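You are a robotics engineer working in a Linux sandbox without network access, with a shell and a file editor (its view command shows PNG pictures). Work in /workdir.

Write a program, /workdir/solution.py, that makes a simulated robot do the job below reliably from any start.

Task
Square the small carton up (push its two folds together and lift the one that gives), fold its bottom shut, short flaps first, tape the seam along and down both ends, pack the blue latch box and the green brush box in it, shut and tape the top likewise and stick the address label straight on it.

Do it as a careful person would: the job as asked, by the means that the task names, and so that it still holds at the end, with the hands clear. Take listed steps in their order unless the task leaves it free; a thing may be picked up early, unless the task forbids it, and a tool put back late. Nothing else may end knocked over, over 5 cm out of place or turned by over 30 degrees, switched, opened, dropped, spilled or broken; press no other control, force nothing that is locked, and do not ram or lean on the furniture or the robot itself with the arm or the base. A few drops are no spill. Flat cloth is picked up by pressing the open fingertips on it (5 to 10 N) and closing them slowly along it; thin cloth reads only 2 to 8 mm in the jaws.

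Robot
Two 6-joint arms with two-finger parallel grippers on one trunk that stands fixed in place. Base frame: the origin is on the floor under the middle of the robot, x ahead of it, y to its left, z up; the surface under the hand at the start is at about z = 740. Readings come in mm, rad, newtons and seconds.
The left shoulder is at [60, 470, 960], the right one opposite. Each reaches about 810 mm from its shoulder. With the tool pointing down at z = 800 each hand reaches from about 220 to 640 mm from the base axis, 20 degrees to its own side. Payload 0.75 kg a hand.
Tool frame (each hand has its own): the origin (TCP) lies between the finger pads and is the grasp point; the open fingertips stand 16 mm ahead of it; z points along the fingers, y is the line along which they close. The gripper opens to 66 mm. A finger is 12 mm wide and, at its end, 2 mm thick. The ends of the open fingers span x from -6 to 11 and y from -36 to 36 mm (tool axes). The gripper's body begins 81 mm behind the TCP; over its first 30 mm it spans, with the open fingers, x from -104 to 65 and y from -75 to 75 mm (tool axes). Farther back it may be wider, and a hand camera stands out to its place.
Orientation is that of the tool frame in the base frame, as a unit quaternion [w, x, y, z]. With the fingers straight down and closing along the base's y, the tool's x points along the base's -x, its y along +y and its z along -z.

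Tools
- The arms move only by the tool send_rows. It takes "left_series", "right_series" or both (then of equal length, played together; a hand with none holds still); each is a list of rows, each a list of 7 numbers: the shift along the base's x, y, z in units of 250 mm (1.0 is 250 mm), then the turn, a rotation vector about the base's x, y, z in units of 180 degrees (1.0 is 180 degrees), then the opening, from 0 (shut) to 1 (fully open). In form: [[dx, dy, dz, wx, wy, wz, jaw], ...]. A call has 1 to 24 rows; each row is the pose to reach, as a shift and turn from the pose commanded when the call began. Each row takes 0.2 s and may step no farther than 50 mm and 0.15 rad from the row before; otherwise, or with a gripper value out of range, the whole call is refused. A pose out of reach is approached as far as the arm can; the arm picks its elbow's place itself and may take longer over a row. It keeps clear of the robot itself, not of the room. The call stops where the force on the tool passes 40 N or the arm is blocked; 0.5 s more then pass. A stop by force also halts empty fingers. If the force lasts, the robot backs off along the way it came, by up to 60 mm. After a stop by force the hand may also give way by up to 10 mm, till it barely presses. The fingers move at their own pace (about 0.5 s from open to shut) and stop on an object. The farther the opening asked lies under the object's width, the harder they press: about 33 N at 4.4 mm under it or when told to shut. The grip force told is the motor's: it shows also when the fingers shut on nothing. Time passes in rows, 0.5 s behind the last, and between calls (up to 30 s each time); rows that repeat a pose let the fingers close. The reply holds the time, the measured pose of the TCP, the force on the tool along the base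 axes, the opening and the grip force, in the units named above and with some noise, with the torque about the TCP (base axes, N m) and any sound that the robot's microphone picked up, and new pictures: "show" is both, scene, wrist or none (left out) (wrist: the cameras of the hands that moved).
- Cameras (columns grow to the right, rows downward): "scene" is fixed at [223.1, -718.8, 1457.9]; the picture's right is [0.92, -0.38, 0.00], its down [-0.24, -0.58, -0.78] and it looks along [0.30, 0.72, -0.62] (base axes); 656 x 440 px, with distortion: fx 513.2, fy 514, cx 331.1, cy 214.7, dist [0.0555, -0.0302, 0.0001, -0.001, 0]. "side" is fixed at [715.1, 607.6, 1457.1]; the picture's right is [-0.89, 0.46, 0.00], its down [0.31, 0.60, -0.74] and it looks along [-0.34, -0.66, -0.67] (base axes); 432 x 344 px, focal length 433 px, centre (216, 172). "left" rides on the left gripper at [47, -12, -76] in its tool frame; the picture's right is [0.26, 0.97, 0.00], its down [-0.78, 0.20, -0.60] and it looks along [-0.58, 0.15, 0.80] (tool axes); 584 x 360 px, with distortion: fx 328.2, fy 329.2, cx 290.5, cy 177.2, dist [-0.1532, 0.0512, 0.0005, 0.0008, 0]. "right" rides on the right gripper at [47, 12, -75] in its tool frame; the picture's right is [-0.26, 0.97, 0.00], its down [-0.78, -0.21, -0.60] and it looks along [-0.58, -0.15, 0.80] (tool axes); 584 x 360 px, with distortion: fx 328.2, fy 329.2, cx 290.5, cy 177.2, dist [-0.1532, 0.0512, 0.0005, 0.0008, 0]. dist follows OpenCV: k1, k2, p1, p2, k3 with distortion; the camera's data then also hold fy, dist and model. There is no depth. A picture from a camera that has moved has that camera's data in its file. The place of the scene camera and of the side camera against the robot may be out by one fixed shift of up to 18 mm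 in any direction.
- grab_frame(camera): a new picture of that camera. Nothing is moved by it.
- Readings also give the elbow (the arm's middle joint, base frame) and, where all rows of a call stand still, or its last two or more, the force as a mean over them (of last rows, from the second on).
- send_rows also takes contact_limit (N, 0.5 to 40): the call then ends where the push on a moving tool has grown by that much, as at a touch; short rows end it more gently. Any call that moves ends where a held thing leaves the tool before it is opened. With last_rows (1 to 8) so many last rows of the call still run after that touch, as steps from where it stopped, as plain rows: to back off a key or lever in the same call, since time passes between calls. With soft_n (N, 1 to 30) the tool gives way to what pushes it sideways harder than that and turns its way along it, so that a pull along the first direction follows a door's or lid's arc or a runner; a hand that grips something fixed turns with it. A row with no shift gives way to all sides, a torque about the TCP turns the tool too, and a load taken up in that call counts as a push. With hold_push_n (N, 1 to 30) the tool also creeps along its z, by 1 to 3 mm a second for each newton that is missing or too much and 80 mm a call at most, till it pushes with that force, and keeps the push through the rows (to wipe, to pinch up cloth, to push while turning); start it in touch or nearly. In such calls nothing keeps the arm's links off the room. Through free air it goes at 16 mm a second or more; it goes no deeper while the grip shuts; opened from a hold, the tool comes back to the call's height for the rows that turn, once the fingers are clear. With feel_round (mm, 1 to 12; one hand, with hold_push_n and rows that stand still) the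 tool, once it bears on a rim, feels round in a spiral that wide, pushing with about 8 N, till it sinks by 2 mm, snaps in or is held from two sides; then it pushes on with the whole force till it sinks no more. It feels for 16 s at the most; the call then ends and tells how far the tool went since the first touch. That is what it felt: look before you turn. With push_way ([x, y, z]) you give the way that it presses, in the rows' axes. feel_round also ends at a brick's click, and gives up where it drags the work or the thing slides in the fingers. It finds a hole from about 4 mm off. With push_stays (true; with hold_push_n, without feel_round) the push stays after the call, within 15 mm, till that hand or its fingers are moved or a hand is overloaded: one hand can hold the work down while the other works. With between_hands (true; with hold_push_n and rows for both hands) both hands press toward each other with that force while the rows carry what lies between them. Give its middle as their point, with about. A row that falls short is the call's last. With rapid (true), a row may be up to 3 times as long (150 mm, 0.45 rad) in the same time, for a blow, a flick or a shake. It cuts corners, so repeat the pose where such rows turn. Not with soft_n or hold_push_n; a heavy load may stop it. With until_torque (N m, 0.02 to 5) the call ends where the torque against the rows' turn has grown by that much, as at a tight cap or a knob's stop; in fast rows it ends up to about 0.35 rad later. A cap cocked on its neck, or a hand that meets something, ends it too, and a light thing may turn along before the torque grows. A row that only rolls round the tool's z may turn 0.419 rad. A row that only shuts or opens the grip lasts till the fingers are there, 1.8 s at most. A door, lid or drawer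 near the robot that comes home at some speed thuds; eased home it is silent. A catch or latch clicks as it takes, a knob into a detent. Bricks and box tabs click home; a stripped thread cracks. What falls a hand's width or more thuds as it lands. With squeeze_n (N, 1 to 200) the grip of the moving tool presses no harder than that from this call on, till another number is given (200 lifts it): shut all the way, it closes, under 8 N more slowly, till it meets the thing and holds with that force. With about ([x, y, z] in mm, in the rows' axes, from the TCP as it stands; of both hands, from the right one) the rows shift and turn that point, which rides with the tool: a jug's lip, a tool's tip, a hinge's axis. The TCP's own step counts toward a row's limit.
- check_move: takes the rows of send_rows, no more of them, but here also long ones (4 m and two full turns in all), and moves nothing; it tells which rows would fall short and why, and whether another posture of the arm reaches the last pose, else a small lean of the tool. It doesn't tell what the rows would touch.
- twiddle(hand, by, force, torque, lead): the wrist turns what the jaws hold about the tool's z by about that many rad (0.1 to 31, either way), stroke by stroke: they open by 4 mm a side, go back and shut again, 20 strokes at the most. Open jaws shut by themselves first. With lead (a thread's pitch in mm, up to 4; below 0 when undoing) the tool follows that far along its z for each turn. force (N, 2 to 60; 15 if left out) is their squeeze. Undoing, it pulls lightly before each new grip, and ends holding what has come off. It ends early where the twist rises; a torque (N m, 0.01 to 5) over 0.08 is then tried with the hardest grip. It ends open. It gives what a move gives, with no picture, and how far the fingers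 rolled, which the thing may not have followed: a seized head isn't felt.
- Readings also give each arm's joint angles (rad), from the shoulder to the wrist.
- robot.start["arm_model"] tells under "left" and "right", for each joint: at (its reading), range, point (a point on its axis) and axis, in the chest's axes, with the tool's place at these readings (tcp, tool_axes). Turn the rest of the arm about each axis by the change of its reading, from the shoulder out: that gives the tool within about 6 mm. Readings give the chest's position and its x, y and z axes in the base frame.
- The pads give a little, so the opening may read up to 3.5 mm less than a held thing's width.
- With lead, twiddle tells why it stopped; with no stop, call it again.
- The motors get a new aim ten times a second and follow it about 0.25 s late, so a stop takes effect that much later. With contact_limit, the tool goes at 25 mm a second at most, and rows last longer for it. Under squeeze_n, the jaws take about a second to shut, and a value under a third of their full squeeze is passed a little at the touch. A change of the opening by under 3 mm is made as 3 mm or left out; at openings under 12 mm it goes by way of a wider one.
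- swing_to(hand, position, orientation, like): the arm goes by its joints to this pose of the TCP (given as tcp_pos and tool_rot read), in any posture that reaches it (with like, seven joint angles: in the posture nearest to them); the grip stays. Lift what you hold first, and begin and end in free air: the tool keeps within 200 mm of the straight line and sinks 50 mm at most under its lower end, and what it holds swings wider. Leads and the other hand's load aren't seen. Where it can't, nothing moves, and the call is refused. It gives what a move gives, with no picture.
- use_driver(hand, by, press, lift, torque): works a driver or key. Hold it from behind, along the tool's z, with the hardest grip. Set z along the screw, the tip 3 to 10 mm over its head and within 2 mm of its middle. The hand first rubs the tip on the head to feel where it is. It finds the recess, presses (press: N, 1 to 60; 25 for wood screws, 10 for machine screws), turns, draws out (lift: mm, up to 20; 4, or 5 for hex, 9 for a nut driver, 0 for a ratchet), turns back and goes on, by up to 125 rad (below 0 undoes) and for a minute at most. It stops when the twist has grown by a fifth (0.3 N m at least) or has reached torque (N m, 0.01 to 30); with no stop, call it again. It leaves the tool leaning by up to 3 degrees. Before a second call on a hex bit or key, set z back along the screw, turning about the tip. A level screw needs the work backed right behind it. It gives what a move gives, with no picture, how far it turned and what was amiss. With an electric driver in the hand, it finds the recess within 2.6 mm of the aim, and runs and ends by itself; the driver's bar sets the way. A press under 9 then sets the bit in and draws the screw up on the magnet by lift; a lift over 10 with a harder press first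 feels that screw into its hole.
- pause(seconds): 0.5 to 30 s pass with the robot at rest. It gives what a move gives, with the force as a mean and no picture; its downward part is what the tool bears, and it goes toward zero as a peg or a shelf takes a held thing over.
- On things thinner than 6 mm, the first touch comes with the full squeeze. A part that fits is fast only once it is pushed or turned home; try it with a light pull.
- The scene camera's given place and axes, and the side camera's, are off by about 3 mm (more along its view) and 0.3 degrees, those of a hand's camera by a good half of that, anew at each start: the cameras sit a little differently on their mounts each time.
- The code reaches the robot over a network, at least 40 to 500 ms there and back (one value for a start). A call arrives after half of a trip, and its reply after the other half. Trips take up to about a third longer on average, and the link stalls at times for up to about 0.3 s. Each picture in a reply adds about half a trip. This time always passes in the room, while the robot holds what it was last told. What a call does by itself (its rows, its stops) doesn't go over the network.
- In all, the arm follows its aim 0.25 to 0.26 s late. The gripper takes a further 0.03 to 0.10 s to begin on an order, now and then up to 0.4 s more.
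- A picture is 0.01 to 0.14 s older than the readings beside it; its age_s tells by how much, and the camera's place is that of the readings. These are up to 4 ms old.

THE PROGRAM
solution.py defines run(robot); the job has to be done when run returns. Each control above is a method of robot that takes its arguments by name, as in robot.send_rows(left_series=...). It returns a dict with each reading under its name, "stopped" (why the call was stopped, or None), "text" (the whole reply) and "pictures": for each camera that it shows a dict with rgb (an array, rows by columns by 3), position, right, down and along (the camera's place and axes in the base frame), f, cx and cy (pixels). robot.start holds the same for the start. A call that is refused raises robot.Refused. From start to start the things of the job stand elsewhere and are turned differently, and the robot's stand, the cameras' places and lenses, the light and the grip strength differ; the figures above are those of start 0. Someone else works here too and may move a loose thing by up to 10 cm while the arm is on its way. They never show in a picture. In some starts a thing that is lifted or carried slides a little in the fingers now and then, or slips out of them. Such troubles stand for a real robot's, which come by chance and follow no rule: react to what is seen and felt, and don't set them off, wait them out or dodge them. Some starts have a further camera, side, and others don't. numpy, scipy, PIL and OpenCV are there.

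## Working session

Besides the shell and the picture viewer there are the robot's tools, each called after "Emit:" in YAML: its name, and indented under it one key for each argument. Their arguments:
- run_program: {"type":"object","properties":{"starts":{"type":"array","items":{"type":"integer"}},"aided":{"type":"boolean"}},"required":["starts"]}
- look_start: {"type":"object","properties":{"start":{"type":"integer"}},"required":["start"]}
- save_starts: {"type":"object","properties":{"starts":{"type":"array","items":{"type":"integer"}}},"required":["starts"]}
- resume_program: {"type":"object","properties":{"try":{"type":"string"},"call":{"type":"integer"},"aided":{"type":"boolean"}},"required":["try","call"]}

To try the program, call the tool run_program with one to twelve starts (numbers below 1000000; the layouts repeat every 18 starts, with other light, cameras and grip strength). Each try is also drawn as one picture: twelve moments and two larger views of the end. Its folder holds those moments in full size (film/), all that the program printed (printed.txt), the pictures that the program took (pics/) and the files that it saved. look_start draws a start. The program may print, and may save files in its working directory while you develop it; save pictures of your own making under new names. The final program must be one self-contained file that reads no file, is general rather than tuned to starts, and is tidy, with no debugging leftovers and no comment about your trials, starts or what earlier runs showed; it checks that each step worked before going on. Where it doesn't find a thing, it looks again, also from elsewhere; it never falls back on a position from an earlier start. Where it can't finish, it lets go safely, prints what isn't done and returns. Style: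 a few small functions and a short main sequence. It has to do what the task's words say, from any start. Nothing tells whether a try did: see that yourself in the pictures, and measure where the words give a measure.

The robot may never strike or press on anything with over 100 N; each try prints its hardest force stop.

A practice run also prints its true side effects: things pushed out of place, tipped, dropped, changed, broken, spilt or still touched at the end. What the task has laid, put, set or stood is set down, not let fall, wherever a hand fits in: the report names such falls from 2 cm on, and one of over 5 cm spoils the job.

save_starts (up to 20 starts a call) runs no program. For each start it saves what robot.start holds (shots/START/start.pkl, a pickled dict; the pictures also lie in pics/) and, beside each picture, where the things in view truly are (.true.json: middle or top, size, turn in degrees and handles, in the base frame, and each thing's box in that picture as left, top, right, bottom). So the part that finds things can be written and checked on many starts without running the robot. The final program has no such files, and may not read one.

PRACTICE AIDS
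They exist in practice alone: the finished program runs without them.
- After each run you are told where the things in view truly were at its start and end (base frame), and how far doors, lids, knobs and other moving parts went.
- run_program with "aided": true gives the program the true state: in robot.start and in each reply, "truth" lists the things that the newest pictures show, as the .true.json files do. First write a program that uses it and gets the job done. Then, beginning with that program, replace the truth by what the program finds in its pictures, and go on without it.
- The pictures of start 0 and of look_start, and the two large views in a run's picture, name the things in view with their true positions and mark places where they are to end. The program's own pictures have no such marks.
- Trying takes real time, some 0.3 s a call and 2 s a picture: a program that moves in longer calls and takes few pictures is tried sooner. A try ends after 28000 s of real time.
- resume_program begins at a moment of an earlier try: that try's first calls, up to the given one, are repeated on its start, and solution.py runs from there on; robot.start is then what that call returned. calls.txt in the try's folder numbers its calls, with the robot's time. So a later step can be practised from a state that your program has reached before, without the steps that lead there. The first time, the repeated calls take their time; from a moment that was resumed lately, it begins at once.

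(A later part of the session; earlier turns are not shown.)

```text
truly, parts that move: small carton left bottom flap turns from 90 (shut) to 0 (open) degrees: 0 at the start, 0 to 164.2 on the way, 89.7 at the end; small carton left wall turns from 90 (shut) to 0 (open) degrees: 2 at the start, 2 to 135 on the way, 87.6 at the end; small carton front bottom flap turns from 90 (shut) to 0 (open) degrees: 0 at the start, -65.9 to 90.5 on the way, 89.9 at the end; small carton left top flap turns from 90 (shut) to 0 (open) degrees: 0 at the start, 0 to 163.9 on the way, 95.4 at the end; small carton back bottom flap turns from 90 (shut) to 0 (open) degrees: 0 at the start, -68.8 to 90.5 on the way, 89.9 at the end; small carton front top flap turns from 90 (shut) to 0 (open) degrees: 0 at the start, -68.1 to 90.5 on the way, 90.1 at the end; small carton back wall turns from 90 (shut) to 0 (open) degrees: 178 at the start, 45 to 178 on the way, 92.4 at the end; small carton back top flap turns from 90 (shut) to 0 (open) degrees: 0 at the start, -66.4 to 90.4 on the way, 90.4 at the end

start 73: the program ran to its end; ended at 1140 s after 261 calls; force stops 0; side effects: none; picture: runs/057_start73/film.png
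truly, at the start (base frame, mm): small carton middle [438.0, -84.0, 742.0], turned -119.0 degrees; blue latch box middle [360.0, 152.0, 760.0], turned 55.0 degrees; small carton inside top [399.0, -62.0, 818.0], turned -119.0 degrees; green brush box middle [539.0, 93.0, 756.0], turned 82.0 degrees; address label middle [484.0, 229.0, 815.0], turned -72.0 degrees; label feeder middle [509.0, 237.0, 777.0], turned -72.0 degrees; small carton back bottom flap middle [288.0, -172.0, 751.0], turned to 0.0 degrees (shut 90.0, open 0.0); small carton front bottom flap middle [361.0, -41.0, 742.0], turned to 0.0 degrees (shut 90.0, open 0.0); small carton back wall middle [366.0, -215.0, 751.0], turned to 178.0 degrees (shut 90.0, open 0.0); small carton left bottom flap middle [381.0, -12.0, 748.0], turned to 0.0 degrees (shut 90.0, open 0.0); small carton right bottom flap middle [275.0, -205.0, 744.0], turned to -0.0 degrees (shut 90.0, open 0.0); small carton left wall middle [455.0, -53.0, 748.0], turned to 2.0 degrees (shut 90.0, open 0.0); small carton right wall middle [349.0, -246.0, 744.0], turned to 2.0 degrees (shut 90.0, open 0.0); small carton back top flap middle [444.0, -258.0, 751.0], turned to 0.0 degrees (shut 90.0, open 0.0); small carton front top flap middle [516.0, -127.0, 742.0], turned to 0.0 degrees (shut 90.0, open 0.0); small carton left top flap middle [530.0, -94.0, 748.0], turned to 0.0 degrees (shut 90.0, open 0.0)
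truly, at the end (base frame, mm): small carton middle [438.0, -84.0, 742.0], turned -119.0 degrees; blue latch box middle [360.0, 152.0, 760.0], turned 55.0 degrees; small carton inside top [399.0, -62.0, 818.0], turned -119.0 degrees; green brush box middle [539.0, 93.0, 756.0], turned 82.0 degrees; address label middle [484.0, 229.0, 815.0], turned -72.0 degrees; small carton right wall middle [349.0, -246.0, 744.0], turned to 2.0 degrees (shut 90.0, open 0.0); small carton right top flap middle [423.0, -287.0, 744.0], turned to -0.0 degrees (shut 90.0, open 0.0); small carton back wall middle [366.0, -215.0, 751.0], turned to 178.0 degrees (shut 90.0, open 0.0); small carton right bottom flap middle [275.0, -205.0, 744.0], turned to -0.0 degrees (shut 90.0, open 0.0); small carton back top flap middle [444.0, -258.0, 751.0], turned to 0.0 degrees (shut 90.0, open 0.0); small carton back bottom flap middle [288.0, -172.0, 751.0], turned to 0.0 degrees (shut 90.0, open 0.0); label feeder middle [509.0, 237.0, 777.0], turned -72.0 degrees; yellow tape gun middle [530.0, -477.0, 789.0], turned 32.0 degrees; small carton front top flap middle [516.0, -127.0, 742.0], turned to 0.0 degrees (shut 90.0, open 0.0); small carton front bottom flap middle [361.0, -41.0, 742.0], turned to 0.0 degrees (shut 90.0, open 0.0); small carton left wall middle [455.0, -53.0, 748.0], turned to 2.0 degrees (shut 90.0, open 0.0)
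truly, parts that move: small carton back bottom flap turns from 90 (shut) to 0 (open) degrees: 0 at the start, 0 to 0 on the way, 0 at the end; small carton front bottom flap turns from 90 (shut) to 0 (open) degrees: 0 at the start, 0 to 0 on the way, 0 at the end; small carton back wall turns from 90 (shut) to 0 (open) degrees: 178 at the start, 178 to 178 on the way, 178 at the end; small carton left bottom flap turns from 90 (shut) to 0 (open) degrees: 0 at the start, 0 to 0 on the way, 0 at the end; small carton right bottom flap turns from 90 (shut) to 0 (open) degrees: -0 at the start, -0 to -0 on the way, -0 at the end; small carton left wall turns from 90 (shut) to 0 (open) degrees: 2 at the start, 2 to 2 on the way, 2 at the end; small carton right wall turns from 90 (shut) to 0 (open) degrees: 2 at the start, 2 to 2 on the way, 2 at the end; small carton back top flap turns from 90 (shut) to 0 (open) degrees: 0 at the start, 0 to 0 on the way, 0 at the end
solution.py:1925: UserWarning: Optimal rotation is not uniquely or poorly defined for the given sets of vectors.
  R = Rotation.align_vectors(P - P.mean(0), A - A.mean(0))[0].as_matrix()

start 74: the program ran to its end; ended at 552 s after 154 calls; force stops 0; side effects: none; picture: runs/057_start74/film.png
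truly, at the start (base frame, mm): small carton middle [437.0, -281.0, 742.0], turned -90.0 degrees; blue latch box middle [279.0, -82.0, 760.0], turned -36.0 degrees; small carton inside top [393.0, -281.0, 818.0], turned -90.0 degrees; green brush box middle [351.0, 115.0, 756.0], turned 119.0 degrees; address label middle [537.0, -43.0, 815.0], turned -59.0 degrees; small carton back bottom flap middle [349.0, -431.0, 751.0], turned to 0.0 degrees (shut 90.0, open 0.0); small carton front bottom flap middle [349.0, -281.0, 742.0], turned to 0.0 degrees (shut 90.0, open 0.0); small carton back wall middle [438.0, -431.0, 751.0], turned to 178.0 degrees (shut 90.0, open 0.0); small carton left bottom flap middle [352.0, -246.0, 748.0], turned to 0.0 degrees (shut 90.0, open 0.0); small carton right bottom flap middle [353.0, -466.0, 744.0], turned to -0.0 degrees (shut 90.0, open 0.0); small carton left wall middle [437.0, -246.0, 748.0], turned to 2.0 degrees (shut 90.0, open 0.0); small carton right wall middle [438.0, -466.0, 744.0], turned to 2.0 degrees (shut 90.0, open 0.0); small carton back top flap middle [527.0, -430.0, 751.0], turned to 0.0 degrees (shut 90.0, open 0.0); small carton front top flap middle [526.0, -280.0, 742.0], turned to 0.0 degrees (shut 90.0, open 0.0); small carton left top flap middle [522.0, -245.0, 748.0], turned to 0.0 degrees (shut 90.0, open 0.0); small carton right top flap middle [523.0, -465.0, 744.0], turned to -0.0 degrees (shut 90.0, open 0.0)
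truly, at the end (base frame, mm): small carton middle [437.0, -281.0, 742.0], turned -90.0 degrees; blue latch box middle [279.0, -82.0, 760.0], turned -36.0 degrees; small carton inside top [392.0, -281.0, 819.0], turned -90.0 degrees; green brush box middle [351.0, 115.0, 756.0], turned 119.0 degrees; address label middle [537.0, -43.0, 815.0], turned -59.0 degrees; small carton back bottom flap middle [349.0, -431.0, 751.0], turned to 0.1 degrees (shut 90.0, open 0.0); small carton right bottom flap middle [353.0, -466.0, 744.0], turned to 0.3 degrees (shut 90.0, open 0.0); small carton front bottom flap middle [348.0, -281.0, 742.0], turned to 0.4 degrees (shut 90.0, open 0.0); small carton left bottom flap middle [352.0, -246.0, 748.0], turned to -0.0 degrees (shut 90.0, open 0.0); small carton back wall middle [438.0, -431.0, 751.0], turned to 178.0 degrees (shut 90.0, open 0.0); small carton right wall middle [438.0, -466.0, 745.0], turned to 2.0 degrees (shut 90.0, open 0.0); small carton left wall middle [437.0, -246.0, 748.0], turned to 2.0 degrees (shut 90.0, open 0.0); small carton back top flap middle [527.0, -430.0, 751.0], turned to 1.0 degrees (shut 90.0, open 0.0); small carton right top flap middle [523.0, -465.0, 744.0], turned to -0.6 degrees (shut 90.0, open 0.0); small carton front top flap middle [526.0, -280.0, 743.0], turned to 1.0 degrees (shut 90.0, open 0.0); small carton left top flap middle [522.0, -245.0, 749.0], turned to -0.6 degrees (shut 90.0, open 0.0)
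truly, parts that move: small carton back bottom flap turns from 90 (shut) to 0 (open) degrees: 0 at the start, 0 to 0.1 on the way, 0.1 at the end; small carton front bottom flap turns from 90 (shut) to 0 (open) degrees: 0 at the start, 0 to 0.4 on the way, 0.4 at the end; small carton back wall turns from 90 (shut) to 0 (open) degrees: 178 at the start, 178 to 178 on the way, 178 at the end; small carton left bottom flap turns from 90 (shut) to 0 (open) degrees: 0 at the start, 0 to 0 on the way, -0 at the end; small carton right bottom flap turns from 90 (shut) to 0 (open) degrees: -0 at the start, -0 to 0.3 on the way, 0.3 at the end; small carton left wall turns from 90 (shut) to 0 (open) degrees: 2 at the start, 2 to 2 on the way, 2 at the end; small carton right wall turns from 90 (shut) to 0 (open) degrees: 2 at the start, 2 to 2 on the way, 2 at the end; small carton back top flap turns from 90 (shut) to 0 (open) degrees: 0 at the start, 0 to 1 on the way, 1 at the end

start 75: the program ran to its end; ended at 543 s after 160 calls; force stops 0; side effects: none; picture: runs/057_start75/film.png
truly, at the start (base frame, mm): small carton middle [392.0, -154.0, 742.0], turned -72.0 degrees; blue latch box middle [308.0, 186.0, 760.0], turned 28.0 degrees; small carton inside top [350.0, -168.0, 818.0], turned -72.0 degrees; green brush box middle [289.0, 360.0, 756.0], turned -15.0 degrees; address label middle [469.0, 244.0, 815.0], turned -83.0 degrees; small carton left wall middle [381.0, -121.0, 748.0], turned to 2.0 degrees (shut 90.0, open 0.0); label feeder middle [495.0, 247.0, 777.0], turned -83.0 degrees; small carton left bottom flap middle [301.0, -147.0, 748.0], turned to 0.0 degrees (shut 90.0, open 0.0); small carton front bottom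 flap middle [308.0, -182.0, 742.0], turned to 0.0 degrees (shut 90.0, open 0.0); small carton left top flap middle [462.0, -94.0, 748.0], turned to 0.0 degrees (shut 90.0, open 0.0); small carton front top flap middle [477.0, -126.0, 742.0], turned to 0.0 degrees (shut 90.0, open 0.0); small carton back wall middle [440.0, -296.0, 751.0], turned to 178.0 degrees (shut 90.0, open 0.0); small carton back bottom flap middle [355.0, -324.0, 751.0], turned to 0.0 degrees (shut 90.0, open 0.0); small carton back top flap middle [524.0, -268.0, 751.0], turned to 0.0 degrees (shut 90.0, open 0.0); small carton right wall middle [451.0, -330.0, 744.0], turned to 2.0 degrees (shut 90.0, open 0.0); small carton right bottom flap middle [370.0, -356.0, 744.0], turned to -0.0 degrees (shut 90.0, open 0.0)
truly, at the end (base frame, mm): small carton middle [390.0, -153.0, 746.0], turned -72.0 degrees; blue latch box middle [308.0, 186.0, 760.0], turned 28.0 degrees; small carton inside top [349.0, -169.0, 822.0], turned -72.0 degrees; green brush box middle [289.0, 360.0, 756.0], turned -15.0 degrees; address label middle [469.0, 244.0, 815.0], turned -83.0 degrees; small carton back bottom flap middle [354.0, -323.0, 749.0], turned to 0.2 degrees (shut 90.0, open 0.0); small carton right bottom flap middle [368.0, -355.0, 742.0], turned to 0.2 degrees (shut 90.0, open 0.0); yellow tape gun middle [472.0, -304.0, 798.0], turned 73.0 degrees; small carton back wall middle [438.0, -295.0, 749.0], turned to 178.0 degrees (shut 90.0, open 0.0); small carton right wall middle [449.0, -328.0, 742.0], turned to 2.0 degrees (shut 90.0, open 0.0); label feeder middle [495.0, 247.0, 777.0], turned -83.0 degrees; small carton front bottom flap middle [306.0, -181.0, 746.0], turned to -0.0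 degrees (shut 90.0, open 0.0); small carton left bottom flap middle [299.0, -147.0, 753.0], turned to 0.2 degrees (shut 90.0, open 0.0); small carton back top flap middle [522.0, -267.0, 749.0], turned to 0.4 degrees (shut 90.0, open 0.0); small carton left wall middle [379.0, -120.0, 753.0], turned to 2.0 degrees (shut 90.0, open 0.0); small carton front top flap middle [475.0, -125.0, 746.0], turned to 0.6 degrees (shut 90.0, open 0.0)
truly, parts that move: small carton left wall turns from 90 (shut) to 0 (open) degrees: 2 at the start, 2 to 2 on the way, 2 at the end; small carton left bottom flap turns from 90 (shut) to 0 (open) degrees: 0 at the start, 0 to 0.2 on the way, 0.2 at the end; small carton front bottom flap turns from 90 (shut) to 0 (open) degrees: 0 at the start, 0 to 0 on the way, -0 at the end; small carton left top flap turns from 90 (shut) to 0 (open) degrees: 0 at the start, -0.2 to 0 on the way, -0.2 at the end; small carton front top flap turns from 90 (shut) to 0 (open) degrees: 0 at the start, 0 to 0.6 on the way, 0.6 at the end; small carton back wall turns from 90 (shut) to 0 (open) degrees: 178 at the start, 178 to 178 on the way, 178 at the end; small carton back bottom flap turns from 90 (shut) to 0 (open) degrees: 0 at the start, 0 to 0.2 on the way, 0.2 at the end; small carton back top flap turns from 90 (shut) to 0 (open) degrees: 0 at the start, 0 to 0.4 on the way, 0.4 at the end

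start 76: the program ran to its end; ended at 508 s after 155 calls; force stops 0; side effects: none; picture: runs/057_start76/film.png
truly, at the start (base frame, mm): blue latch box middle [407.0, -3.0, 760.0], turned 99.0 degrees; small carton inside top [512.0, -216.0, 818.0], turned -115.0 degrees; green brush box middle [372.0, 112.0, 756.0], turned 62.0 degrees; address label middle [562.0, 137.0, 815.0], turned -95.0 degrees; small carton back bottom flap middle [409.0, -334.0, 751.0], turned to 0.0 degrees (shut 90.0, open 0.0); small carton back wall middle [490.0, -371.0, 751.0], turned to 178.0 degrees (shut 90.0, open 0.0); small carton right bottom flap middle [398.0, -367.0, 744.0], turned to -0.0 degrees (shut 90.0, open 0.0); small carton right wall middle [475.0, -403.0, 744.0], turned to 2.0 degrees (shut 90.0, open 0.0); small carton front bottom flap middle [472.0, -198.0, 742.0], turned to 0.0 degrees (shut 90.0, open 0.0); small carton back top flap middle [570.0, -408.0, 751.0], turned to 0.0 degrees (shut 90.0, open 0.0); small carton right top flap middle [552.0, -439.0, 744.0], turned to -0.0 degrees (shut 90.0, open 0.0); small carton left bottom flap middle [490.0, -167.0, 748.0], turned to 0.0 degrees (shut 90.0, open 0.0); small carton left wall middle [567.0, -203.0, 748.0], turned to 2.0 degrees (shut 90.0, open 0.0); label feeder middle [588.0, 135.0, 777.0], turned -95.0 degrees; small carton front top flap middle [633.0, -272.0, 742.0], turned to 0.0 degrees (shut 90.0, open 0.0); small carton left top flap middle [644.0, -239.0, 748.0], turned to 0.0 degrees (shut 90.0, open 0.0)
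truly, at the end (base frame, mm): small carton middle [553.0, -235.0, 742.0], turned -115.0 degrees; blue latch box middle [407.0, -3.0, 760.0], turned 99.0 degrees; small carton inside top [512.0, -216.0, 818.0], turned -115.0 degrees; green brush box middle [372.0, 112.0, 756.0], turned 62.0 degrees; address label middle [562.0, 137.0, 815.0], turned -95.0 degrees; small carton right bottom flap middle [398.0, -367.0, 744.0], turned to -0.0 degrees (shut 90.0, open 0.0); small carton back bottom flap middle [409.0, -334.0, 751.0], turned to 0.0 degrees (shut 90.0, open 0.0); small carton right wall middle [475.0, -403.0, 744.0], turned to 2.0 degrees (shut 90.0, open 0.0); small carton back wall middle [490.0, -371.0, 751.0], turned to 178.0 degrees (shut 90.0, open 0.0); yellow tape gun middle [566.0, -340.0, 799.0], turned 147.0 degrees; small carton front bottom flap middle [472.0, -198.0, 742.0], turned to 0.1 degrees (shut 90.0, open 0.0); small carton right top flap middle [552.0, -439.0, 744.0], turned to -0.0 degrees (shut 90.0, open 0.0); small carton back top flap middle [570.0, -408.0, 751.0], turned to 0.3 degrees (shut 90.0, open 0.0); small carton left bottom flap middle [490.0, -167.0, 748.0], turned to 0.0 degrees (shut 90.0, open 0.0); small carton left wall middle [567.0, -203.0, 748.0], turned to 2.0 degrees (shut 90.0, open 0.0); label feeder middle [588.0, 135.0, 777.0], turned -95.0 degrees
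truly, parts that move: small carton back bottom flap turns from 90 (shut) to 0 (open) degrees: 0 at the start, 0 to 0 on the way, 0 at the end; small carton back wall turns from 90 (shut) to 0 (open) degrees: 178 at the start, 178 to 178 on the way, 178 at the end; small carton right bottom flap turns from 90 (shut) to 0 (open) degrees: -0 at the start, -0 to -0 on the way, -0 at the end; small carton right wall turns from 90 (shut) to 0 (open) degrees: 2 at the start, 2 to 2 on the way, 2 at the end; small carton front bottom flap turns from 90 (shut) to 0 (open) degrees: 0 at the start, 0 to 0.1 on the way, 0.1 at the end; small carton back top flap turns from 90 (shut) to 0 (open) degrees: 0 at the start, 0 to 0.3 on the way, 0.3 at the end; small carton right top flap turns from 90 (shut) to 0 (open) degrees: -0 at the start, -0 to -0 on the way, -0 at the end; small carton left bottom flap turns from 90 (shut) to 0 (open) degrees: 0 at the start, 0 to 0 on the way, 0 at the end

start 77: the program ran to its end; ended at 506 s after 150 calls; force stops 0; side effects: none; picture: runs/057_start77/film.png
truly, at the start (base frame, mm): small carton middle [435.0, -81.0, 742.0], turned -98.0 degrees; blue latch box middle [351.0, 107.0, 760.0], turned 63.0 degrees; small carton inside top [391.0, -75.0, 818.0], turned -98.0 degrees; green brush box middle [364.0, 261.0, 756.0], turned 37.0 degrees; address label middle [586.0, 214.0, 815.0], turned -84.0 degrees; small carton back bottom flap middle [326.0, -218.0, 751.0], turned to 0.0 degrees (shut 90.0, open 0.0); small carton front bottom flap middle [347.0, -69.0, 742.0], turned to 0.0 degrees (shut 90.0, open 0.0); small carton left bottom flap middle [355.0, -35.0, 748.0], turned to 0.0 degrees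 (shut 90.0, open 0.0); small carton back wall middle [414.0, -230.0, 751.0], turned to 178.0 degrees (shut 90.0, open 0.0); small carton left wall middle [440.0, -47.0, 748.0], turned to 2.0 degrees (shut 90.0, open 0.0); small carton back top flap middle [502.0, -242.0, 751.0], turned to 0.0 degrees (shut 90.0, open 0.0); small carton front top flap middle [523.0, -94.0, 742.0], turned to 0.0 degrees (shut 90.0, open 0.0); small carton left top flap middle [524.0, -58.0, 748.0], turned to 0.0 degrees (shut 90.0, open 0.0); label feeder middle [611.0, 216.0, 777.0], turned -84.0 degrees
truly, at the end (base frame, mm): small carton middle [435.0, -81.0, 742.0], turned -98.0 degrees; blue latch box middle [351.0, 107.0, 760.0], turned 63.0 degrees; small carton inside top [391.0, -75.0, 818.0], turned -98.0 degrees; green brush box middle [364.0, 261.0, 756.0], turned 37.0 degrees; address label middle [586.0, 214.0, 815.0], turned -84.0 degrees; small carton back bottom flap middle [326.0, -218.0, 751.0], turned to 0.0 degrees (shut 90.0, open 0.0); small carton right wall middle [409.0, -265.0, 744.0], turned to 2.0 degrees (shut 90.0, open 0.0); small carton back wall middle [414.0, -230.0, 751.0], turned to 178.0 degrees (shut 90.0, open 0.0); small carton right top flap middle [493.0, -276.0, 744.0], turned to -0.0 degrees (shut 90.0, open 0.0); small carton back top flap middle [502.0, -242.0, 751.0], turned to 0.0 degrees (shut 90.0, open 0.0); small carton front bottom flap middle [347.0, -69.0, 742.0], turned to 0.0 degrees (shut 90.0, open 0.0); label feeder middle [611.0, 216.0, 777.0], turned -84.0 degrees; small carton left bottom flap middle [355.0, -35.0, 748.0], turned to 0.0 degrees (shut 90.0, open 0.0); yellow tape gun middle [663.0, -312.0, 769.0],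 turned 106.0 degrees; small carton left wall middle [440.0, -47.0, 748.0], turned to 2.0 degrees (shut 90.0, open 0.0); small carton front top flap middle [523.0, -94.0, 742.0], turned to 0.0 degrees (shut 90.0, open 0.0)
truly, parts that move: small carton back bottom flap turns from 90 (shut) to 0 (open) degrees: 0 at the start, 0 to 0 on the way, 0 at the end; small carton front bottom flap turns from 90 (shut) to 0 (open) degrees: 0 at the start, 0 to 0 on the way, 0 at the end; small carton left bottom flap turns from 90 (shut) to 0 (open) degrees: 0 at the start, 0 to 0 on the way, 0 at the end; small carton back wall turns from 90 (shut) to 0 (open) degrees: 178 at the start, 178 to 178 on the way, 178 at the end; small carton left wall turns from 90 (shut) to 0 (open) degrees: 2 at the start, 2 to 2 on the way, 2 at the end; small carton back top flap turns from 90 (shut) to 0 (open) degrees: 0 at the start, 0 to 0 on the way, 0 at the end; small carton front top flap turns from 90 (shut) to 0 (open) degrees: 0 at the start, 0 to 0 on the way, 0 at the end; small carton left top flap turns from 90 (shut) to 0 (open) degrees: 0 at the start, 0 to 0 on the way, 0 at the end
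solution.py:1925: UserWarning: Optimal rotation is not uniquely or poorly defined for the given sets of vectors.
  R = Rotation.align_vectors(P - P.mean(0), A - A.mean(0))[0].as_matrix()

start 79: the program ran to its end; ended at 546 s after 147 calls; force stops 0; side effects: none; picture: runs/057_start79/film.png
truly, at the start (base frame, mm): small carton middle [344.0, -228.0, 742.0], turned -85.0 degrees; blue latch box middle [321.0, -30.0, 760.0], turned 138.0 degrees; small carton inside top [300.0, -232.0, 818.0], turned -85.0 degrees; green brush box middle [317.0, 107.0, 756.0], turned 147.0 degrees; address label middle [446.0, 72.0, 815.0], turned -103.0 degrees; label feeder middle [472.0, 67.0, 777.0], turned -103.0 degrees; small carton back wall middle [356.0, -377.0, 751.0], turned to 178.0 degrees (shut 90.0, open 0.0); small carton back top flap middle [445.0, -370.0, 751.0], turned to 0.0 degrees (shut 90.0, open 0.0); small carton front top flap middle [433.0, -221.0, 742.0], turned to 0.0 degrees (shut 90.0, open 0.0); small carton left wall middle [341.0, -193.0, 748.0], turned to 2.0 degrees (shut 90.0, open 0.0); small carton left top flap middle [426.0, -186.0, 748.0], turned to 0.0 degrees (shut 90.0, open 0.0); small carton right wall middle [359.0, -413.0, 744.0], turned to 2.0 degrees (shut 90.0, open 0.0); small carton back bottom flap middle [268.0, -385.0, 751.0], turned to 0.0 degrees (shut 90.0, open 0.0); small carton front bottom flap middle [256.0, -235.0, 742.0], turned to 0.0 degrees (shut 90.0, open 0.0); small carton left bottom flap middle [257.0, -200.0, 748.0], turned to 0.0 degrees (shut 90.0, open 0.0); small carton right bottom flap middle [274.0, -419.0, 744.0], turned to -0.0 degrees (shut 90.0, open 0.0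)
truly, at the end (base frame, mm): small carton middle [344.0, -227.0, 742.0], turned -86.0 degrees; blue latch box middle [321.0, -30.0, 760.0], turned 138.0 degrees; small carton inside top [299.0, -231.0, 819.0], turned -86.0 degrees; green brush box middle [317.0, 107.0, 756.0], turned 147.0 degrees; address label middle [446.0, 72.0, 815.0], turned -103.0 degrees; small carton back bottom flap middle [267.0, -384.0, 751.0], turned to 0.1 degrees (shut 90.0, open 0.0); small carton back wall middle [356.0, -377.0, 751.0], turned to 178.0 degrees (shut 90.0, open 0.0); small carton right bottom flap middle [274.0, -419.0, 744.0], turned to 0.3 degrees (shut 90.0, open 0.0); small carton right wall middle [359.0, -412.0, 745.0], turned to 2.0 degrees (shut 90.0, open 0.0); small carton back top flap middle [444.0, -370.0, 751.0], turned to 0.9 degrees (shut 90.0, open 0.0); small carton front bottom flap middle [256.0, -234.0, 742.0], turned to 0.2 degrees (shut 90.0, open 0.0); small carton left bottom flap middle [257.0, -199.0, 748.0], turned to 0.1 degrees (shut 90.0, open 0.0); small carton left wall middle [341.0, -192.0, 748.0], turned to 2.0 degrees (shut 90.0, open 0.0); small carton front top flap middle [433.0, -221.0, 742.0], turned to 0.2 degrees (shut 90.0, open 0.0); small carton left top flap middle [426.0, -186.0, 749.0], turned to 0.0 degrees (shut 90.0, open 0.0); yellow tape gun middle [564.0, -601.0, 767.0], turned 159.0 degrees
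truly, parts that move: small carton back wall turns from 90 (shut) to 0 (open) degrees: 178 at the start, 178 to 178 on the way, 178 at the end; small carton back top flap turns from 90 (shut) to 0 (open) degrees: 0 at the start, 0 to 0.9 on the way, 0.9 at the end; small carton front top flap turns from 90 (shut) to 0 (open) degrees: 0 at the start, 0 to 0.2 on the way, 0.2 at the end; small carton left wall turns from 90 (shut) to 0 (open) degrees: 2 at the start, 2 to 2 on the way, 2 at the end; small carton left top flap turns from 90 (shut) to 0 (open) degrees: 0 at the start, 0 to 0 on the way, 0 at the end; small carton right wall turns from 90 (shut) to 0 (open) degrees: 2 at the start, 2 to 2 on the way, 2 at the end; small carton back bottom flap turns from 90 (shut) to 0 (open) degrees: 0 at the start, 0 to 0.1 on the way, 0.1 at the end; small carton front bottom flap turns from 90 (shut) to 0 (open) degrees: 0 at the start, 0 to 0.2 on the way, 0.2 at the end
solution.py:1925: UserWarning: Optimal rotation is not uniquely or poorly defined for the given sets of vectors.
  R = Rotation.align_vectors(P - P.mean(0), A - A.mean(0))[0].as_matrix()
```

```bash
cd /workdir; grep -H FAILED runs/057_start*/log.txt | cut -c1-220; ls runs | tail -15; wc -l src/*.py
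```

```text
runs/057_start72/log.txt:FAILED tape the bottom : the tape does not run along the seam and down both ends
runs/057_start72/log.txt:FAILED tape the bottom : the tape does not run along the seam and down both ends
runs/057_start72/log.txt:FAILED tape the top : the tape does not run along the seam and down both ends
runs/057_start72/log.txt:FAILED tape the top : the tape does not run along the seam and down both ends
runs/057_start73/log.txt:FAILED drop : the tape gun has slipped out of the right hand
runs/057_start73/log.txt:FAILED drop : the tape gun does not lie on its side again
runs/057_start73/log.txt:FAILED drop : the tape gun is not to be seen as it should be
runs/057_start73/log.txt:FAILED drop : the tape gun does not lie on its side again
runs/057_start74/log.txt:FAILED drop : the tape gun has slipped out of the right hand
runs/057_start74/log.txt:FAILED drop : the tape gun has fallen out of reach
runs/057_start74/log.txt:FAILED drop : the tape gun is not to be seen as it should be
runs/057_start74/log.txt:FAILED drop : the tape gun has fallen out of reach
runs/057_start75/log.txt:FAILED drop : the tape gun has slipped out of the right hand
runs/057_start75/log.txt:FAILED drop : the tape gun is not to be seen as it should be
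runs/057_start75/log.txt:FAILED drop : the tape gun is not to be seen as it should be
runs/057_start75/log.txt:FAILED drop : the tape gun is not to be seen as it should be
runs/057_start76/log.txt:FAILED drop : the tape gun has slipped out of the right hand
runs/057_start76/log.txt:FAILED drop : the tape gun is not to be seen as it should be
runs/057_start76/log.txt:FAILED drop : the tape gun is not to be seen as it should be
runs/057_start76/log.txt:FAILED drop : the tape gun is not to be seen as it should be
runs/057_start77/log.txt:FAILED drop : the tape gun has slipped out of the right hand
runs/057_start77/log.txt:FAILED drop : the tape gun has fallen out of reach
runs/057_start77/log.txt:FAILED drop : the tape gun has fallen out of reach
runs/057_start77/log.txt:FAILED drop : the tape gun has fallen out of reach
runs/057_start78/log.txt:FAILED tape the bottom : the tape gun does not sit in the hand as it should
runs/057_start79/log.txt:FAILED drop : the tape gun has slipped out of the right hand
runs/057_start79/log.txt:FAILED drop : the tape gun has fallen out of reach
runs/057_start79/log.txt:FAILED drop : the tape gun has fallen out of reach
runs/057_start79/log.txt:FAILED drop : the tape gun has fallen out of reach
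runs/057_start80/log.txt:FAILED tape the bottom : the tape does not run along the seam and down both ends
runs/057_start82/log.txt:FAILED square the carton up : the carton does not slide to where the hands can square it up
runs/057_start82/log.txt:FAILED tape the top : an arm does not get where it is sent
runs/057_start82/log.txt:LET GO FAILED an arm does not get where it is sent
runs/057_start82/log.txt:LET GO FAILED an arm does not get where it is sent
runs/057_start82/log.txt:LET GO FAILED an arm does not get where it is sent
runs/057_start82/log.txt:FAILED tape the top : an arm does not get where it is sent
runs/057_start82/log.txt:LET GO FAILED an arm does not get where it is sent
runs/057_start82/log.txt:LET GO FAILED an arm does not get where it is sent
runs/057_start82/log.txt:LET GO FAILED an arm does not get where it is sent
runs/057_start82/log.txt:FAILED tape the top : an arm does not get where it is sent
runs/057_start82/log.txt:LET GO FAILED an arm does not get where it is sent
runs/057_start82/log.txt:LET GO FAILED an arm does not get where it is sent
runs/057_start82/log.txt:LET GO FAILED an arm does not get where it is sent
runs/057_start82/log.txt:FAILED tape the top : an arm does not get where it is sent
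runs/057_start82/log.txt:LET GO FAILED an arm does not get where it is sent
runs/057_start82/log.txt:LET GO FAILED an arm does not get where it is sent
runs/057_start82/log.txt:LET GO FAILED an arm does not get where it is sent
056_start79
056_start80
056_start81
057_start72
057_start73
057_start74
057_start75
057_start76
057_start77
057_start78
057_start79
057_start80
057_start81
057_start82
057_start83
  438 src/a_motion.py
  276 src/b_sight.py
  196 src/c_look.py
  324 src/d_plan.py
  651 src/e_job.py
   23 src/f_run.py
 1908 total
```

```bash
cd /workdir; cat src/a_motion.py
```

```text
"""Squares a flat carton up, shuts and tapes its bottom, packs it, shuts and tapes its top and labels it."""
import collections
import contextlib
import copy
import itertools
import math

import cv2
import numpy as np
from scipy.ndimage import map_coordinates
from scipy.optimize import least_squares
from scipy.spatial.transform import Rotation

# Lengths are in mm, forces in N; headings, leans and bends are in degrees, joint angles in rad.
X, Y, Z = np.eye(3)
TABLE = 740.
HANDS = ('left', 'right')
SIDE, OTHER = {'left': 1, 'right': -1}, {'left': 'right', 'right': 'left'}
SHOULDER = {'left': np.array([60., 470., 960.]), 'right': np.array([60., -470., 960.])}
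UPPER, CRANK, FORE, HAND, TIP, SPAN = 300., 60., 300., 199.7, 16., 66.
LOW = np.array([-3.05, -1.81, 0.04, -3.05, -1.83, -3.05])
HIGH = np.array([3.05, 1.22, 3.10, 3.05, 2.19, 3.05])
LAG = np.radians([0.16, 0.47, 0.36, 0.13, 0.17, 0.2])         # friction: how far an unloaded joint trails its command
GIVE = np.radians([0.3, 0.26, 0.17, 0.7, 0.5, 3.3]) / 1000    # softness of the joints, per N mm


class Failed(Exception):
    """A step did not work."""


class Lost(Failed):
    """A thing has slipped out of a hand."""


def check(holds, trouble):
    if not holds:
        raise Failed(trouble)


# ---------------------------------------------------------------- geometry

def vec(*v):
    return np.array(v, float)


def unit(v):
    return np.asarray(v, float) / np.linalg.norm(v)


def flat(heading):
    return vec(math.cos(math.radians(heading)), math.sin(math.radians(heading)), 0)


def bearing(v):
    return math.degrees(math.atan2(v[1], v[0]))


def nearest(heading, wanted, period=180):
    """The equivalent of a heading that lies nearest to the wanted one."""
    return (heading - wanted + period / 2) % period - period / 2 + wanted


def turn(w):
    return cv2.Rodrigues(np.asarray(w, float))[0]


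def rot(axis, degrees):
    return turn(unit(axis) * math.radians(degrees))


def rotvec(R):
    return Rotation.from_matrix(R).as_rotvec()


def ry(a):
    return np.array([[math.cos(a), 0, math.sin(a)], [0, 1, 0], [-math.sin(a), 0, math.cos(a)]])


def rz(a):
    return np.array([[math.cos(a), -math.sin(a), 0], [math.sin(a), math.cos(a), 0], [0, 0, 1]])


def frame(z, y):
    """Axes with z along z and y as near to y as can be."""
    z = unit(z)
    y = unit(y - z * np.dot(y, z))
    return np.column_stack([np.cross(y, z), y, z])


def tilt(heading, lean, roll=0):
    """The tool pointing down, its fingers leaned toward a heading, rolled about itself."""
    return rz(math.radians(heading)) @ ry(math.radians(180 - lean)) @ rz(math.radians(roll))


def tip(point, R, local=TIP * Z):
    """The tool pose that puts the fingertips, or another point of the tool, at a point."""
    return point - R @ local, R


def moved(pose, by):
    return pose[0] + by, pose[1]


def swung(pose, point, R):
    return point + R @ (pose[0] - point), R @ pose[1]


def leaning(toward, lean, y):
    """The tool pointing down with its body leaned toward a direction, closing along y."""
    c, s, _ = flat(lean)
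    return frame(-c * Z - s * toward, y)


def blend(a, b, t):
    return a[0] + t * (b[0] - a[0]), turn(t * rotvec(b[1] @ a[1].T)) @ a[1]


def steps(a, b, mm, rad):
    longest = max(np.linalg.norm(b[0] - a[0]) / mm, np.linalg.norm(rotvec(b[1] @ a[1].T)) / rad)
    return max(1, math.ceil(longest - 1e-6))


def grid(*ranges):
    return np.array(list(itertools.product(*ranges)), float)


class Thing:
    """An upright block: its middle, the heading of its length, and half its length, width and height."""

    def __init__(self, centre, heading, half=(0, 0, 0), kind=None, angles=()):
        self.centre, self.heading, self.half, self.kind, self.angles = vec(*centre), heading, vec(*half), kind, vec(*angles)
        self.along, self.across = flat(heading), flat(heading - 90)
        self.axes = np.array([self.along, self.across, Z])
        self.place = vec(*centre[:2], heading)

    def to(self, place):
        """The same thing at another x, y and heading."""
        return Thing((*place[:2], self.centre[2]), place[2], self.half, self.kind, self.angles)

    def at(self, along, across=0., up=0.):
        return self.centre + vec(along, across, up) @ self.axes

    def local(self, points):
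        return (points - self.centre) @ self.axes.T

    def block(self, centre, half):
        return Thing(self.at(*centre), self.heading, half)

    def points(self, n=2):
        return self.centre + grid(*(np.linspace(-h, h, k) for h, k in zip(self.half, (n, n, 2)))) @ self.axes

    def distance(self, points):
        out = np.abs(self.local(points)) - self.half
        return (np.linalg.norm(np.maximum(out, 0), axis=-1) + np.minimum(out.max(axis=-1), 0)).min()


PLINTH = Thing((-130, 0, 730), 0, (300, 700, 100))
BODY = np.vstack([grid((-25, 25), range(-75, 76, 25), (-81, -111)), grid((-104, -78, -52), (-25, 25), (-81, -125)),
                  grid((40, 65), (-32, 0, 32), (-66, -105)), grid((-32, 32), (-32, 32), (-150, -190, -230))])


def hull(pose, gap):
    """Points on the outside of a hand."""
    fingers = [(x, side * (gap / 2 + 2 + 26 * t), TIP - 97 * t)
               for t in (0, .2, .4, .7) for x in (-6 - 19 * t, 11 + 19 * t) for side in (1, -1)]
    return pose[0] + np.vstack([fingers, BODY]) @ pose[1].T


# ---------------------------------------------------------------- the arms

def forward(hand, q):
    s = -SIDE[hand]
    waist = rz(s * q[0])
    fore = waist @ ry(q[1] + q[2])
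    R = fore @ rz(s * q[3]) @ ry(q[4]) @ rz(s * q[5])
    return SHOULDER[hand] + waist @ ry(q[1]) @ vec(CRANK, 0, UPPER) + FORE * fore[:, 2] + HAND * R[:, 2], R


def inverse(hand, pose, near=None):
    """Joint angles for a pose, nearest to near or else in the usual posture; beyond reach the arm is stretched."""
    (p, R), s = pose, -SIDE[hand]
    w = p - HAND * R[:, 2] - SHOULDER[hand]
    upper, crank = math.hypot(UPPER, CRANK), math.atan2(CRANK, UPPER)
    d = np.clip(np.linalg.norm(w), 100, upper + FORE - 1)
    bend = math.acos((d * d - upper ** 2 - FORE ** 2) / (2 * upper * FORE))
    lift = math.atan2(math.hypot(w[0], w[1]), w[2]) - math.atan2(FORE * math.sin(bend), upper + FORE * math.cos(bend))
    q = [s * math.atan2(w[1], w[0]), lift - crank, bend + crank]
    M = (rz(s * q[0]) @ ry(q[1] + q[2])).T @ R
    options = [vec(*q, s * math.atan2(k * M[1, 2], k * M[0, 2]), k * math.acos(np.clip(M[2, 2], -1, 1)),
                   s * math.atan2(k * M[2, 1], -k * M[2, 0])) for k in (1, -1)]
    if near is None:
        return options[0]
    return min((o + 2 * math.pi * np.round((near - o) / (2 * math.pi)) for o in options), key=lambda o: np.abs(o - near).sum())


def ease(hand, pose):
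    """How far, in about mm, a pose lies from the end of the arm's reach, its joints' limits and a straight wrist."""
    q = inverse(hand, pose)
    reach = np.linalg.norm(pose[0] - HAND * pose[1][:, 2] - SHOULDER[hand])
    return min(603 - reach, reach - 185, 150 * (q - LOW).min(), 150 * (HIGH - q).min(), 150 * (q[4] - 0.25))


def droop(hand, q):
    """How far the arm's weight turns its joints from where they are told to be."""
    p, R = forward(hand, q)
    return np.radians([0, 0.0027 * math.hypot(*(p - 100 * R[:, 2] - SHOULDER[hand])[:2]), 0.22, 0, 0, 0])


def give(hand, q, force, local):
    """How far the joints must be told past their angles for a point of the tool to exert a force."""
    if not force.any():
        return np.zeros(6)
    places = [p + R @ local for p, R in (forward(hand, q + d) for d in np.vstack([np.zeros(6), 1e-5 * np.eye(6)]))]
    return GIVE * ((np.array(places[1:]) - places[0]) @ force) / 1e-5


def paced(stops, pace):
    """Joint angles from the first stop through the others, in steps no longer than the pace."""
    return np.vstack([np.linspace(a, b, max(2, math.ceil(np.abs(b - a).max() / pace) + 1))[1:] for a, b in zip(stops, stops[1:])])


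def axes_of(picture):
    return np.column_stack([picture[k] for k in ('right', 'down', 'along')])


class Arm:
    """One arm: what it reads (q), how far that is off (offset), where it is to be (aim) and what it was told."""

    def __init__(self, hand, start):
        self.hand, self.offset, self.jaw, self.casts = hand, np.zeros(6), 1., []
        self.drop()
        self.read(start)
        self.settle()
        (p, R), picture = self.reading, start['pictures'][hand]
        self.told = self.told[0], frame(-Z, R[:, 1])
        self.lens, self.askew = (R.T @ (picture['position'] - p), R.T @ axes_of(picture)), np.zeros(6)

    def read(self, reply):
        w, x, y, z = reply[self.hand + '_tool_rot']
        self.reading = vec(*reply[self.hand + '_tcp_pos']), Rotation.from_quat([x, y, z, w]).as_matrix()
        self.q = inverse(self.hand, self.reading, np.delete(reply[self.hand + '_joint angles'], 2))
        self.gap, self.squeeze = reply[self.hand + '_finger_gap'], reply[self.hand + '_gripper_force']
        self.torque = 1000 * vec(*reply[self.hand + '_wrist_torque'])

    def drop(self):
        """The hand is empty: it pushes with its fingertips and has no load to bear or to keep clear of things."""
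        self.holds, self.origin, self.load = None, None, np.zeros((0, 3))
        self.point, self.weight, self.mass = TIP * Z, 0., np.zeros(3)

    def settle(self):
        """After a stop, the robot counts from where the arm is."""
        self.told = forward(self.hand, self.q - droop(self.hand, self.q))
        self.aim, self.sag, self.push = self.q + self.offset, np.zeros(6), np.zeros(3)

    @property
    def pose(self):
        return forward(self.hand, self.q + self.offset)

    @property
    def goal(self):
        return forward(self.hand, self.aim)

    @property
    def miss(self):
        return self.pose[0] - self.goal[0]

    def where(self, local=TIP * Z):
        p, R = self.pose
        return p + R @ local

    def commands(self, joints, push):
        """Poses to command for a run of true joint angles, leading each joint by its friction and its load."""
        poses, play, last = [], np.zeros(6), self.aim
        for q, force in zip(joints, np.linspace(self.push, push, len(joints) + 1)[1:]):
            play, last = np.clip(play + (q - last) / math.radians(0.15), -1, 1), q
            rest = q - self.offset + self.sag - droop(self.hand, q)
            rest += give(self.hand, q, force, self.point) + give(self.hand, q, self.weight * Z, self.mass)
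            poses.append(forward(self.hand, rest + (LAG + 0.55 * droop(self.hand, q)) * play))
        self.push = push
        return poses + 2 * poses[-1:] + [forward(self.hand, rest)]


class Body:
    """Both arms, moved by true poses among the things on the table."""

    def __init__(self, robot):
        self.robot, self.heard = robot, ''
        self.arm = {h: Arm(h, robot.start) for h in HANDS}
        self.left, self.right = self.arm['left'], self.arm['right']
        self.things, self.found, self.fallen = {'plinth': PLINTH}, {}, {}

    def take(self, reply):
        self.heard += reply['text'].partition('heard')[2].partition('\n')[0]
        for arm in self.arm.values():
            arm.read(reply)
        return reply['stopped']

    def wait(self, seconds):
        self.take(self.robot.pause(seconds=seconds))

    def grip(self, hand, jaw, **squeeze):
        self.arm[hand].jaw = jaw
        if self.take(self.robot.send_rows(**{hand + '_series': [[0] * 6 + [jaw]] * 4}, **squeeze)):
            self.arm[hand].settle()
        return self.arm[hand].gap

    def take_up(self, hand, name):
        """A thing passes from among the obstacles into a hand."""
        arm = self.arm[hand]
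        arm.holds, arm.origin = name, arm.goal
        arm.load = (self.things.pop(name).points(3) - arm.origin[0]) @ arm.origin[1]

    def lose(self, arm):
        """Notes where a thing that has slipped out belongs, and where to look for it."""
        name, thing = arm.holds, self.found[arm.holds]
        self.fallen.setdefault(name, thing)
        self.found[name] = thing.to((*arm.where(arm.point)[:2], thing.heading))
        arm.drop()
        raise Lost(f'the {name} has slipped out of the {arm.hand} hand')

    def release(self, hand, jaw):
        self.arm[hand].drop()
        self.grip(hand, jaw)

    def send(self, joints, jaws, push):
        """Runs the arms through lists of joint angles, one a row. False if the robot stopped them."""
        arms = [self.arm[h] for h in joints]
        poses = {a: [a.told] + a.commands(joints[a.hand], push[a.hand]) for a in arms}
        rows = {a: [] for a in arms}
        for i in range(1, len(poses[arms[0]])):
            n = max(steps(p[i - 1], p[i], 48, 0.145) for p in poses.values())
            for a in arms:
                rows[a] += [blend(poses[a][i - 1], poses[a][i], k / n) for k in range(1, n + 1)]
        count = len(rows[arms[0]])
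        opening = {a: np.interp(range(count), [-1, count - 4], [a.jaw, jaws[a.hand]]) for a in arms}
        for chunk in np.array_split(np.arange(count), math.ceil(count / 24)):
            series = {a.hand + '_series': [[*(rows[a][i][0] - a.told[0]) / 250, *rotvec(rows[a][i][1] @ a.told[1].T) / math.pi,
                                            opening[a][i]] for i in chunk] for a in arms}
            stopped = self.take(self.robot.send_rows(**{k: np.array(v).tolist() for k, v in series.items()}))
            for a in arms:
                a.told, a.jaw = rows[a][chunk[-1]], float(opening[a][chunk[-1]])
                if stopped:
                    a.settle()
            for a in arms:
                if a.holds and f'({a.hand} hand): the held thing left' in (stopped or ''):
                    self.lose(a)
            if stopped:
                return False
        for a in arms:
            a.aim = joints[a.hand][-1]
        return True

    def play(self, joints, jaws=None, push=None):
        """As send, but no joint goes too fast, and after a stop the arms go on more slowly."""
        jaws = {h: self.arm[h].jaw for h in joints} | (jaws or {})
        push = {h: self.arm[h].push for h in joints} | (push or {})
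        path = np.hstack([np.array(q) for q in joints.values()])
        for pace in (0.12, 0.04, 0.02):
            here = np.hstack([self.arm[h].aim for h in joints])
            path = paced([here, *path], pace)
            if self.send(dict(zip(joints, np.hsplit(path, len(joints)))), jaws, push):
                return
            here = np.hstack([self.arm[h].aim for h in joints])
            path = path[np.abs(path - here).sum(axis=1).argmin():]
        raise Failed('an arm is blocked')

    def move(self, ways, speed=30, jaws=None, push=None):
        """Takes each hand straight from pose to pose of its list, both in step; speed is in mm a row."""
        ways = {h: [self.arm[h].goal] + (w if isinstance(w, list) else [w]) for h, w in ways.items()}
        joints = {h: [self.arm[h].aim] for h in ways}
        for i in range(1, min(map(len, ways.values()))):
            n = max(steps(w[i - 1], w[i], speed, min(0.12, speed / 120)) for w in ways.values())
            for h, w in ways.items():
                for k in range(1, n + 1):
                    joints[h].append(np.clip(inverse(h, blend(w[i - 1], w[i], k / n), joints[h][-1]), LOW, HIGH))
        self.play({h: q[1:] for h, q in joints.items()}, jaws, push)

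    def shift(self, by, speed=20, jaws=None, push=None):
        self.move({h: moved(self.arm[h].goal, d) for h, d in by.items()}, speed, jaws, push)

    def clearance(self, points, ignore=()):
        return min(thing.distance(points) for name, thing in self.things.items() if name not in ignore)

    def room(self, hand, pose, gap=SPAN, ignore=()):
        """The least margin, in mm, of a hand at a pose: to its arm's limits, to the table and to the things."""
        points = hull(pose, gap)
        return min(ease(hand, pose), points[16:, 2].min() - TABLE + 10, self.clearance(points, ignore))

    def route(self, hand, pose):
        """Joint angles from where the arm is to a pose, going over the things as low as is safe."""
        def points(q):
            p, R = forward(hand, q)
            return np.vstack([hull((p, R), SPAN), p + self.arm[hand].load @ R.T])

        def lifted(q, level):
            return inverse(hand, moved(forward(hand, q), max(0, level - points(q)[:, 2].min()) * Z), q)

        def margin(path):
            return min(min(self.clearance(p), p[:, 2].min() - TABLE) for p in map(points, path))

        ends, paths = [self.arm[hand].aim, np.clip(inverse(hand, pose), LOW, HIGH)], []
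        for level in (0, 850, 900, 950, 1000, 1040, 1080):
            stops = [ends[0], lifted(ends[0], level), lifted(ends[1], level), ends[1]]
            paths.append(paced(stops[:1] + stops, 0.06 if len(self.arm[hand].load) else 0.11))
            if margin(paths[-1]) > min(25, margin(ends) - 2):
                return paths[-1]
        return max(paths, key=margin)

    def travel(self, goals, jaws=None):
        """Takes hands through free air to poses, by their joints."""
        for hand in goals:
            self.arm[hand].sag *= 0.5
        for _ in range(3):
            paths = {h: self.route(h, pose) for h, pose in goals.items()}
            times = np.linspace(0, 1, max(map(len, paths.values())))[1:]
            joints = {h: np.column_stack([np.interp(times, np.linspace(0, 1, len(p)), q) for q in p.T]) for h, p in paths.items()}
            self.play(joints, jaws, {h: np.zeros(3) for h in goals})
            astray = [self.arm[h] for h in goals if np.abs(self.arm[h].q + self.arm[h].offset - self.arm[h].aim).max() > 0.12]
            if not astray:
                return
            for arm in astray:
                arm.settle()
        raise Failed('an arm does not get where it is sent')

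    def trim(self, *hands):
        """In free air: brings the hands onto their goals; what a second attempt leaves is learned as sag."""
        for gain in (0, 0.6, 0.6):
            off = [self.arm[h] for h in hands if np.linalg.norm(self.arm[h].miss) > 2]
            if not off:
                return
            aims = {arm.hand: arm.aim[None] for arm in off}
            for arm in off:
                arm.sag = np.clip(arm.sag + gain * (arm.aim - arm.q - arm.offset), -0.03, 0.03)
                arm.aim = arm.q + arm.offset
            self.play(aims)

    def home(self, *hands):
        self.travel({h: tip(vec(310, 370 * SIDE[h], 1000), tilt(-25 * SIDE[h], 10)) for h in hands}, {h: 1 for h in hands})
```

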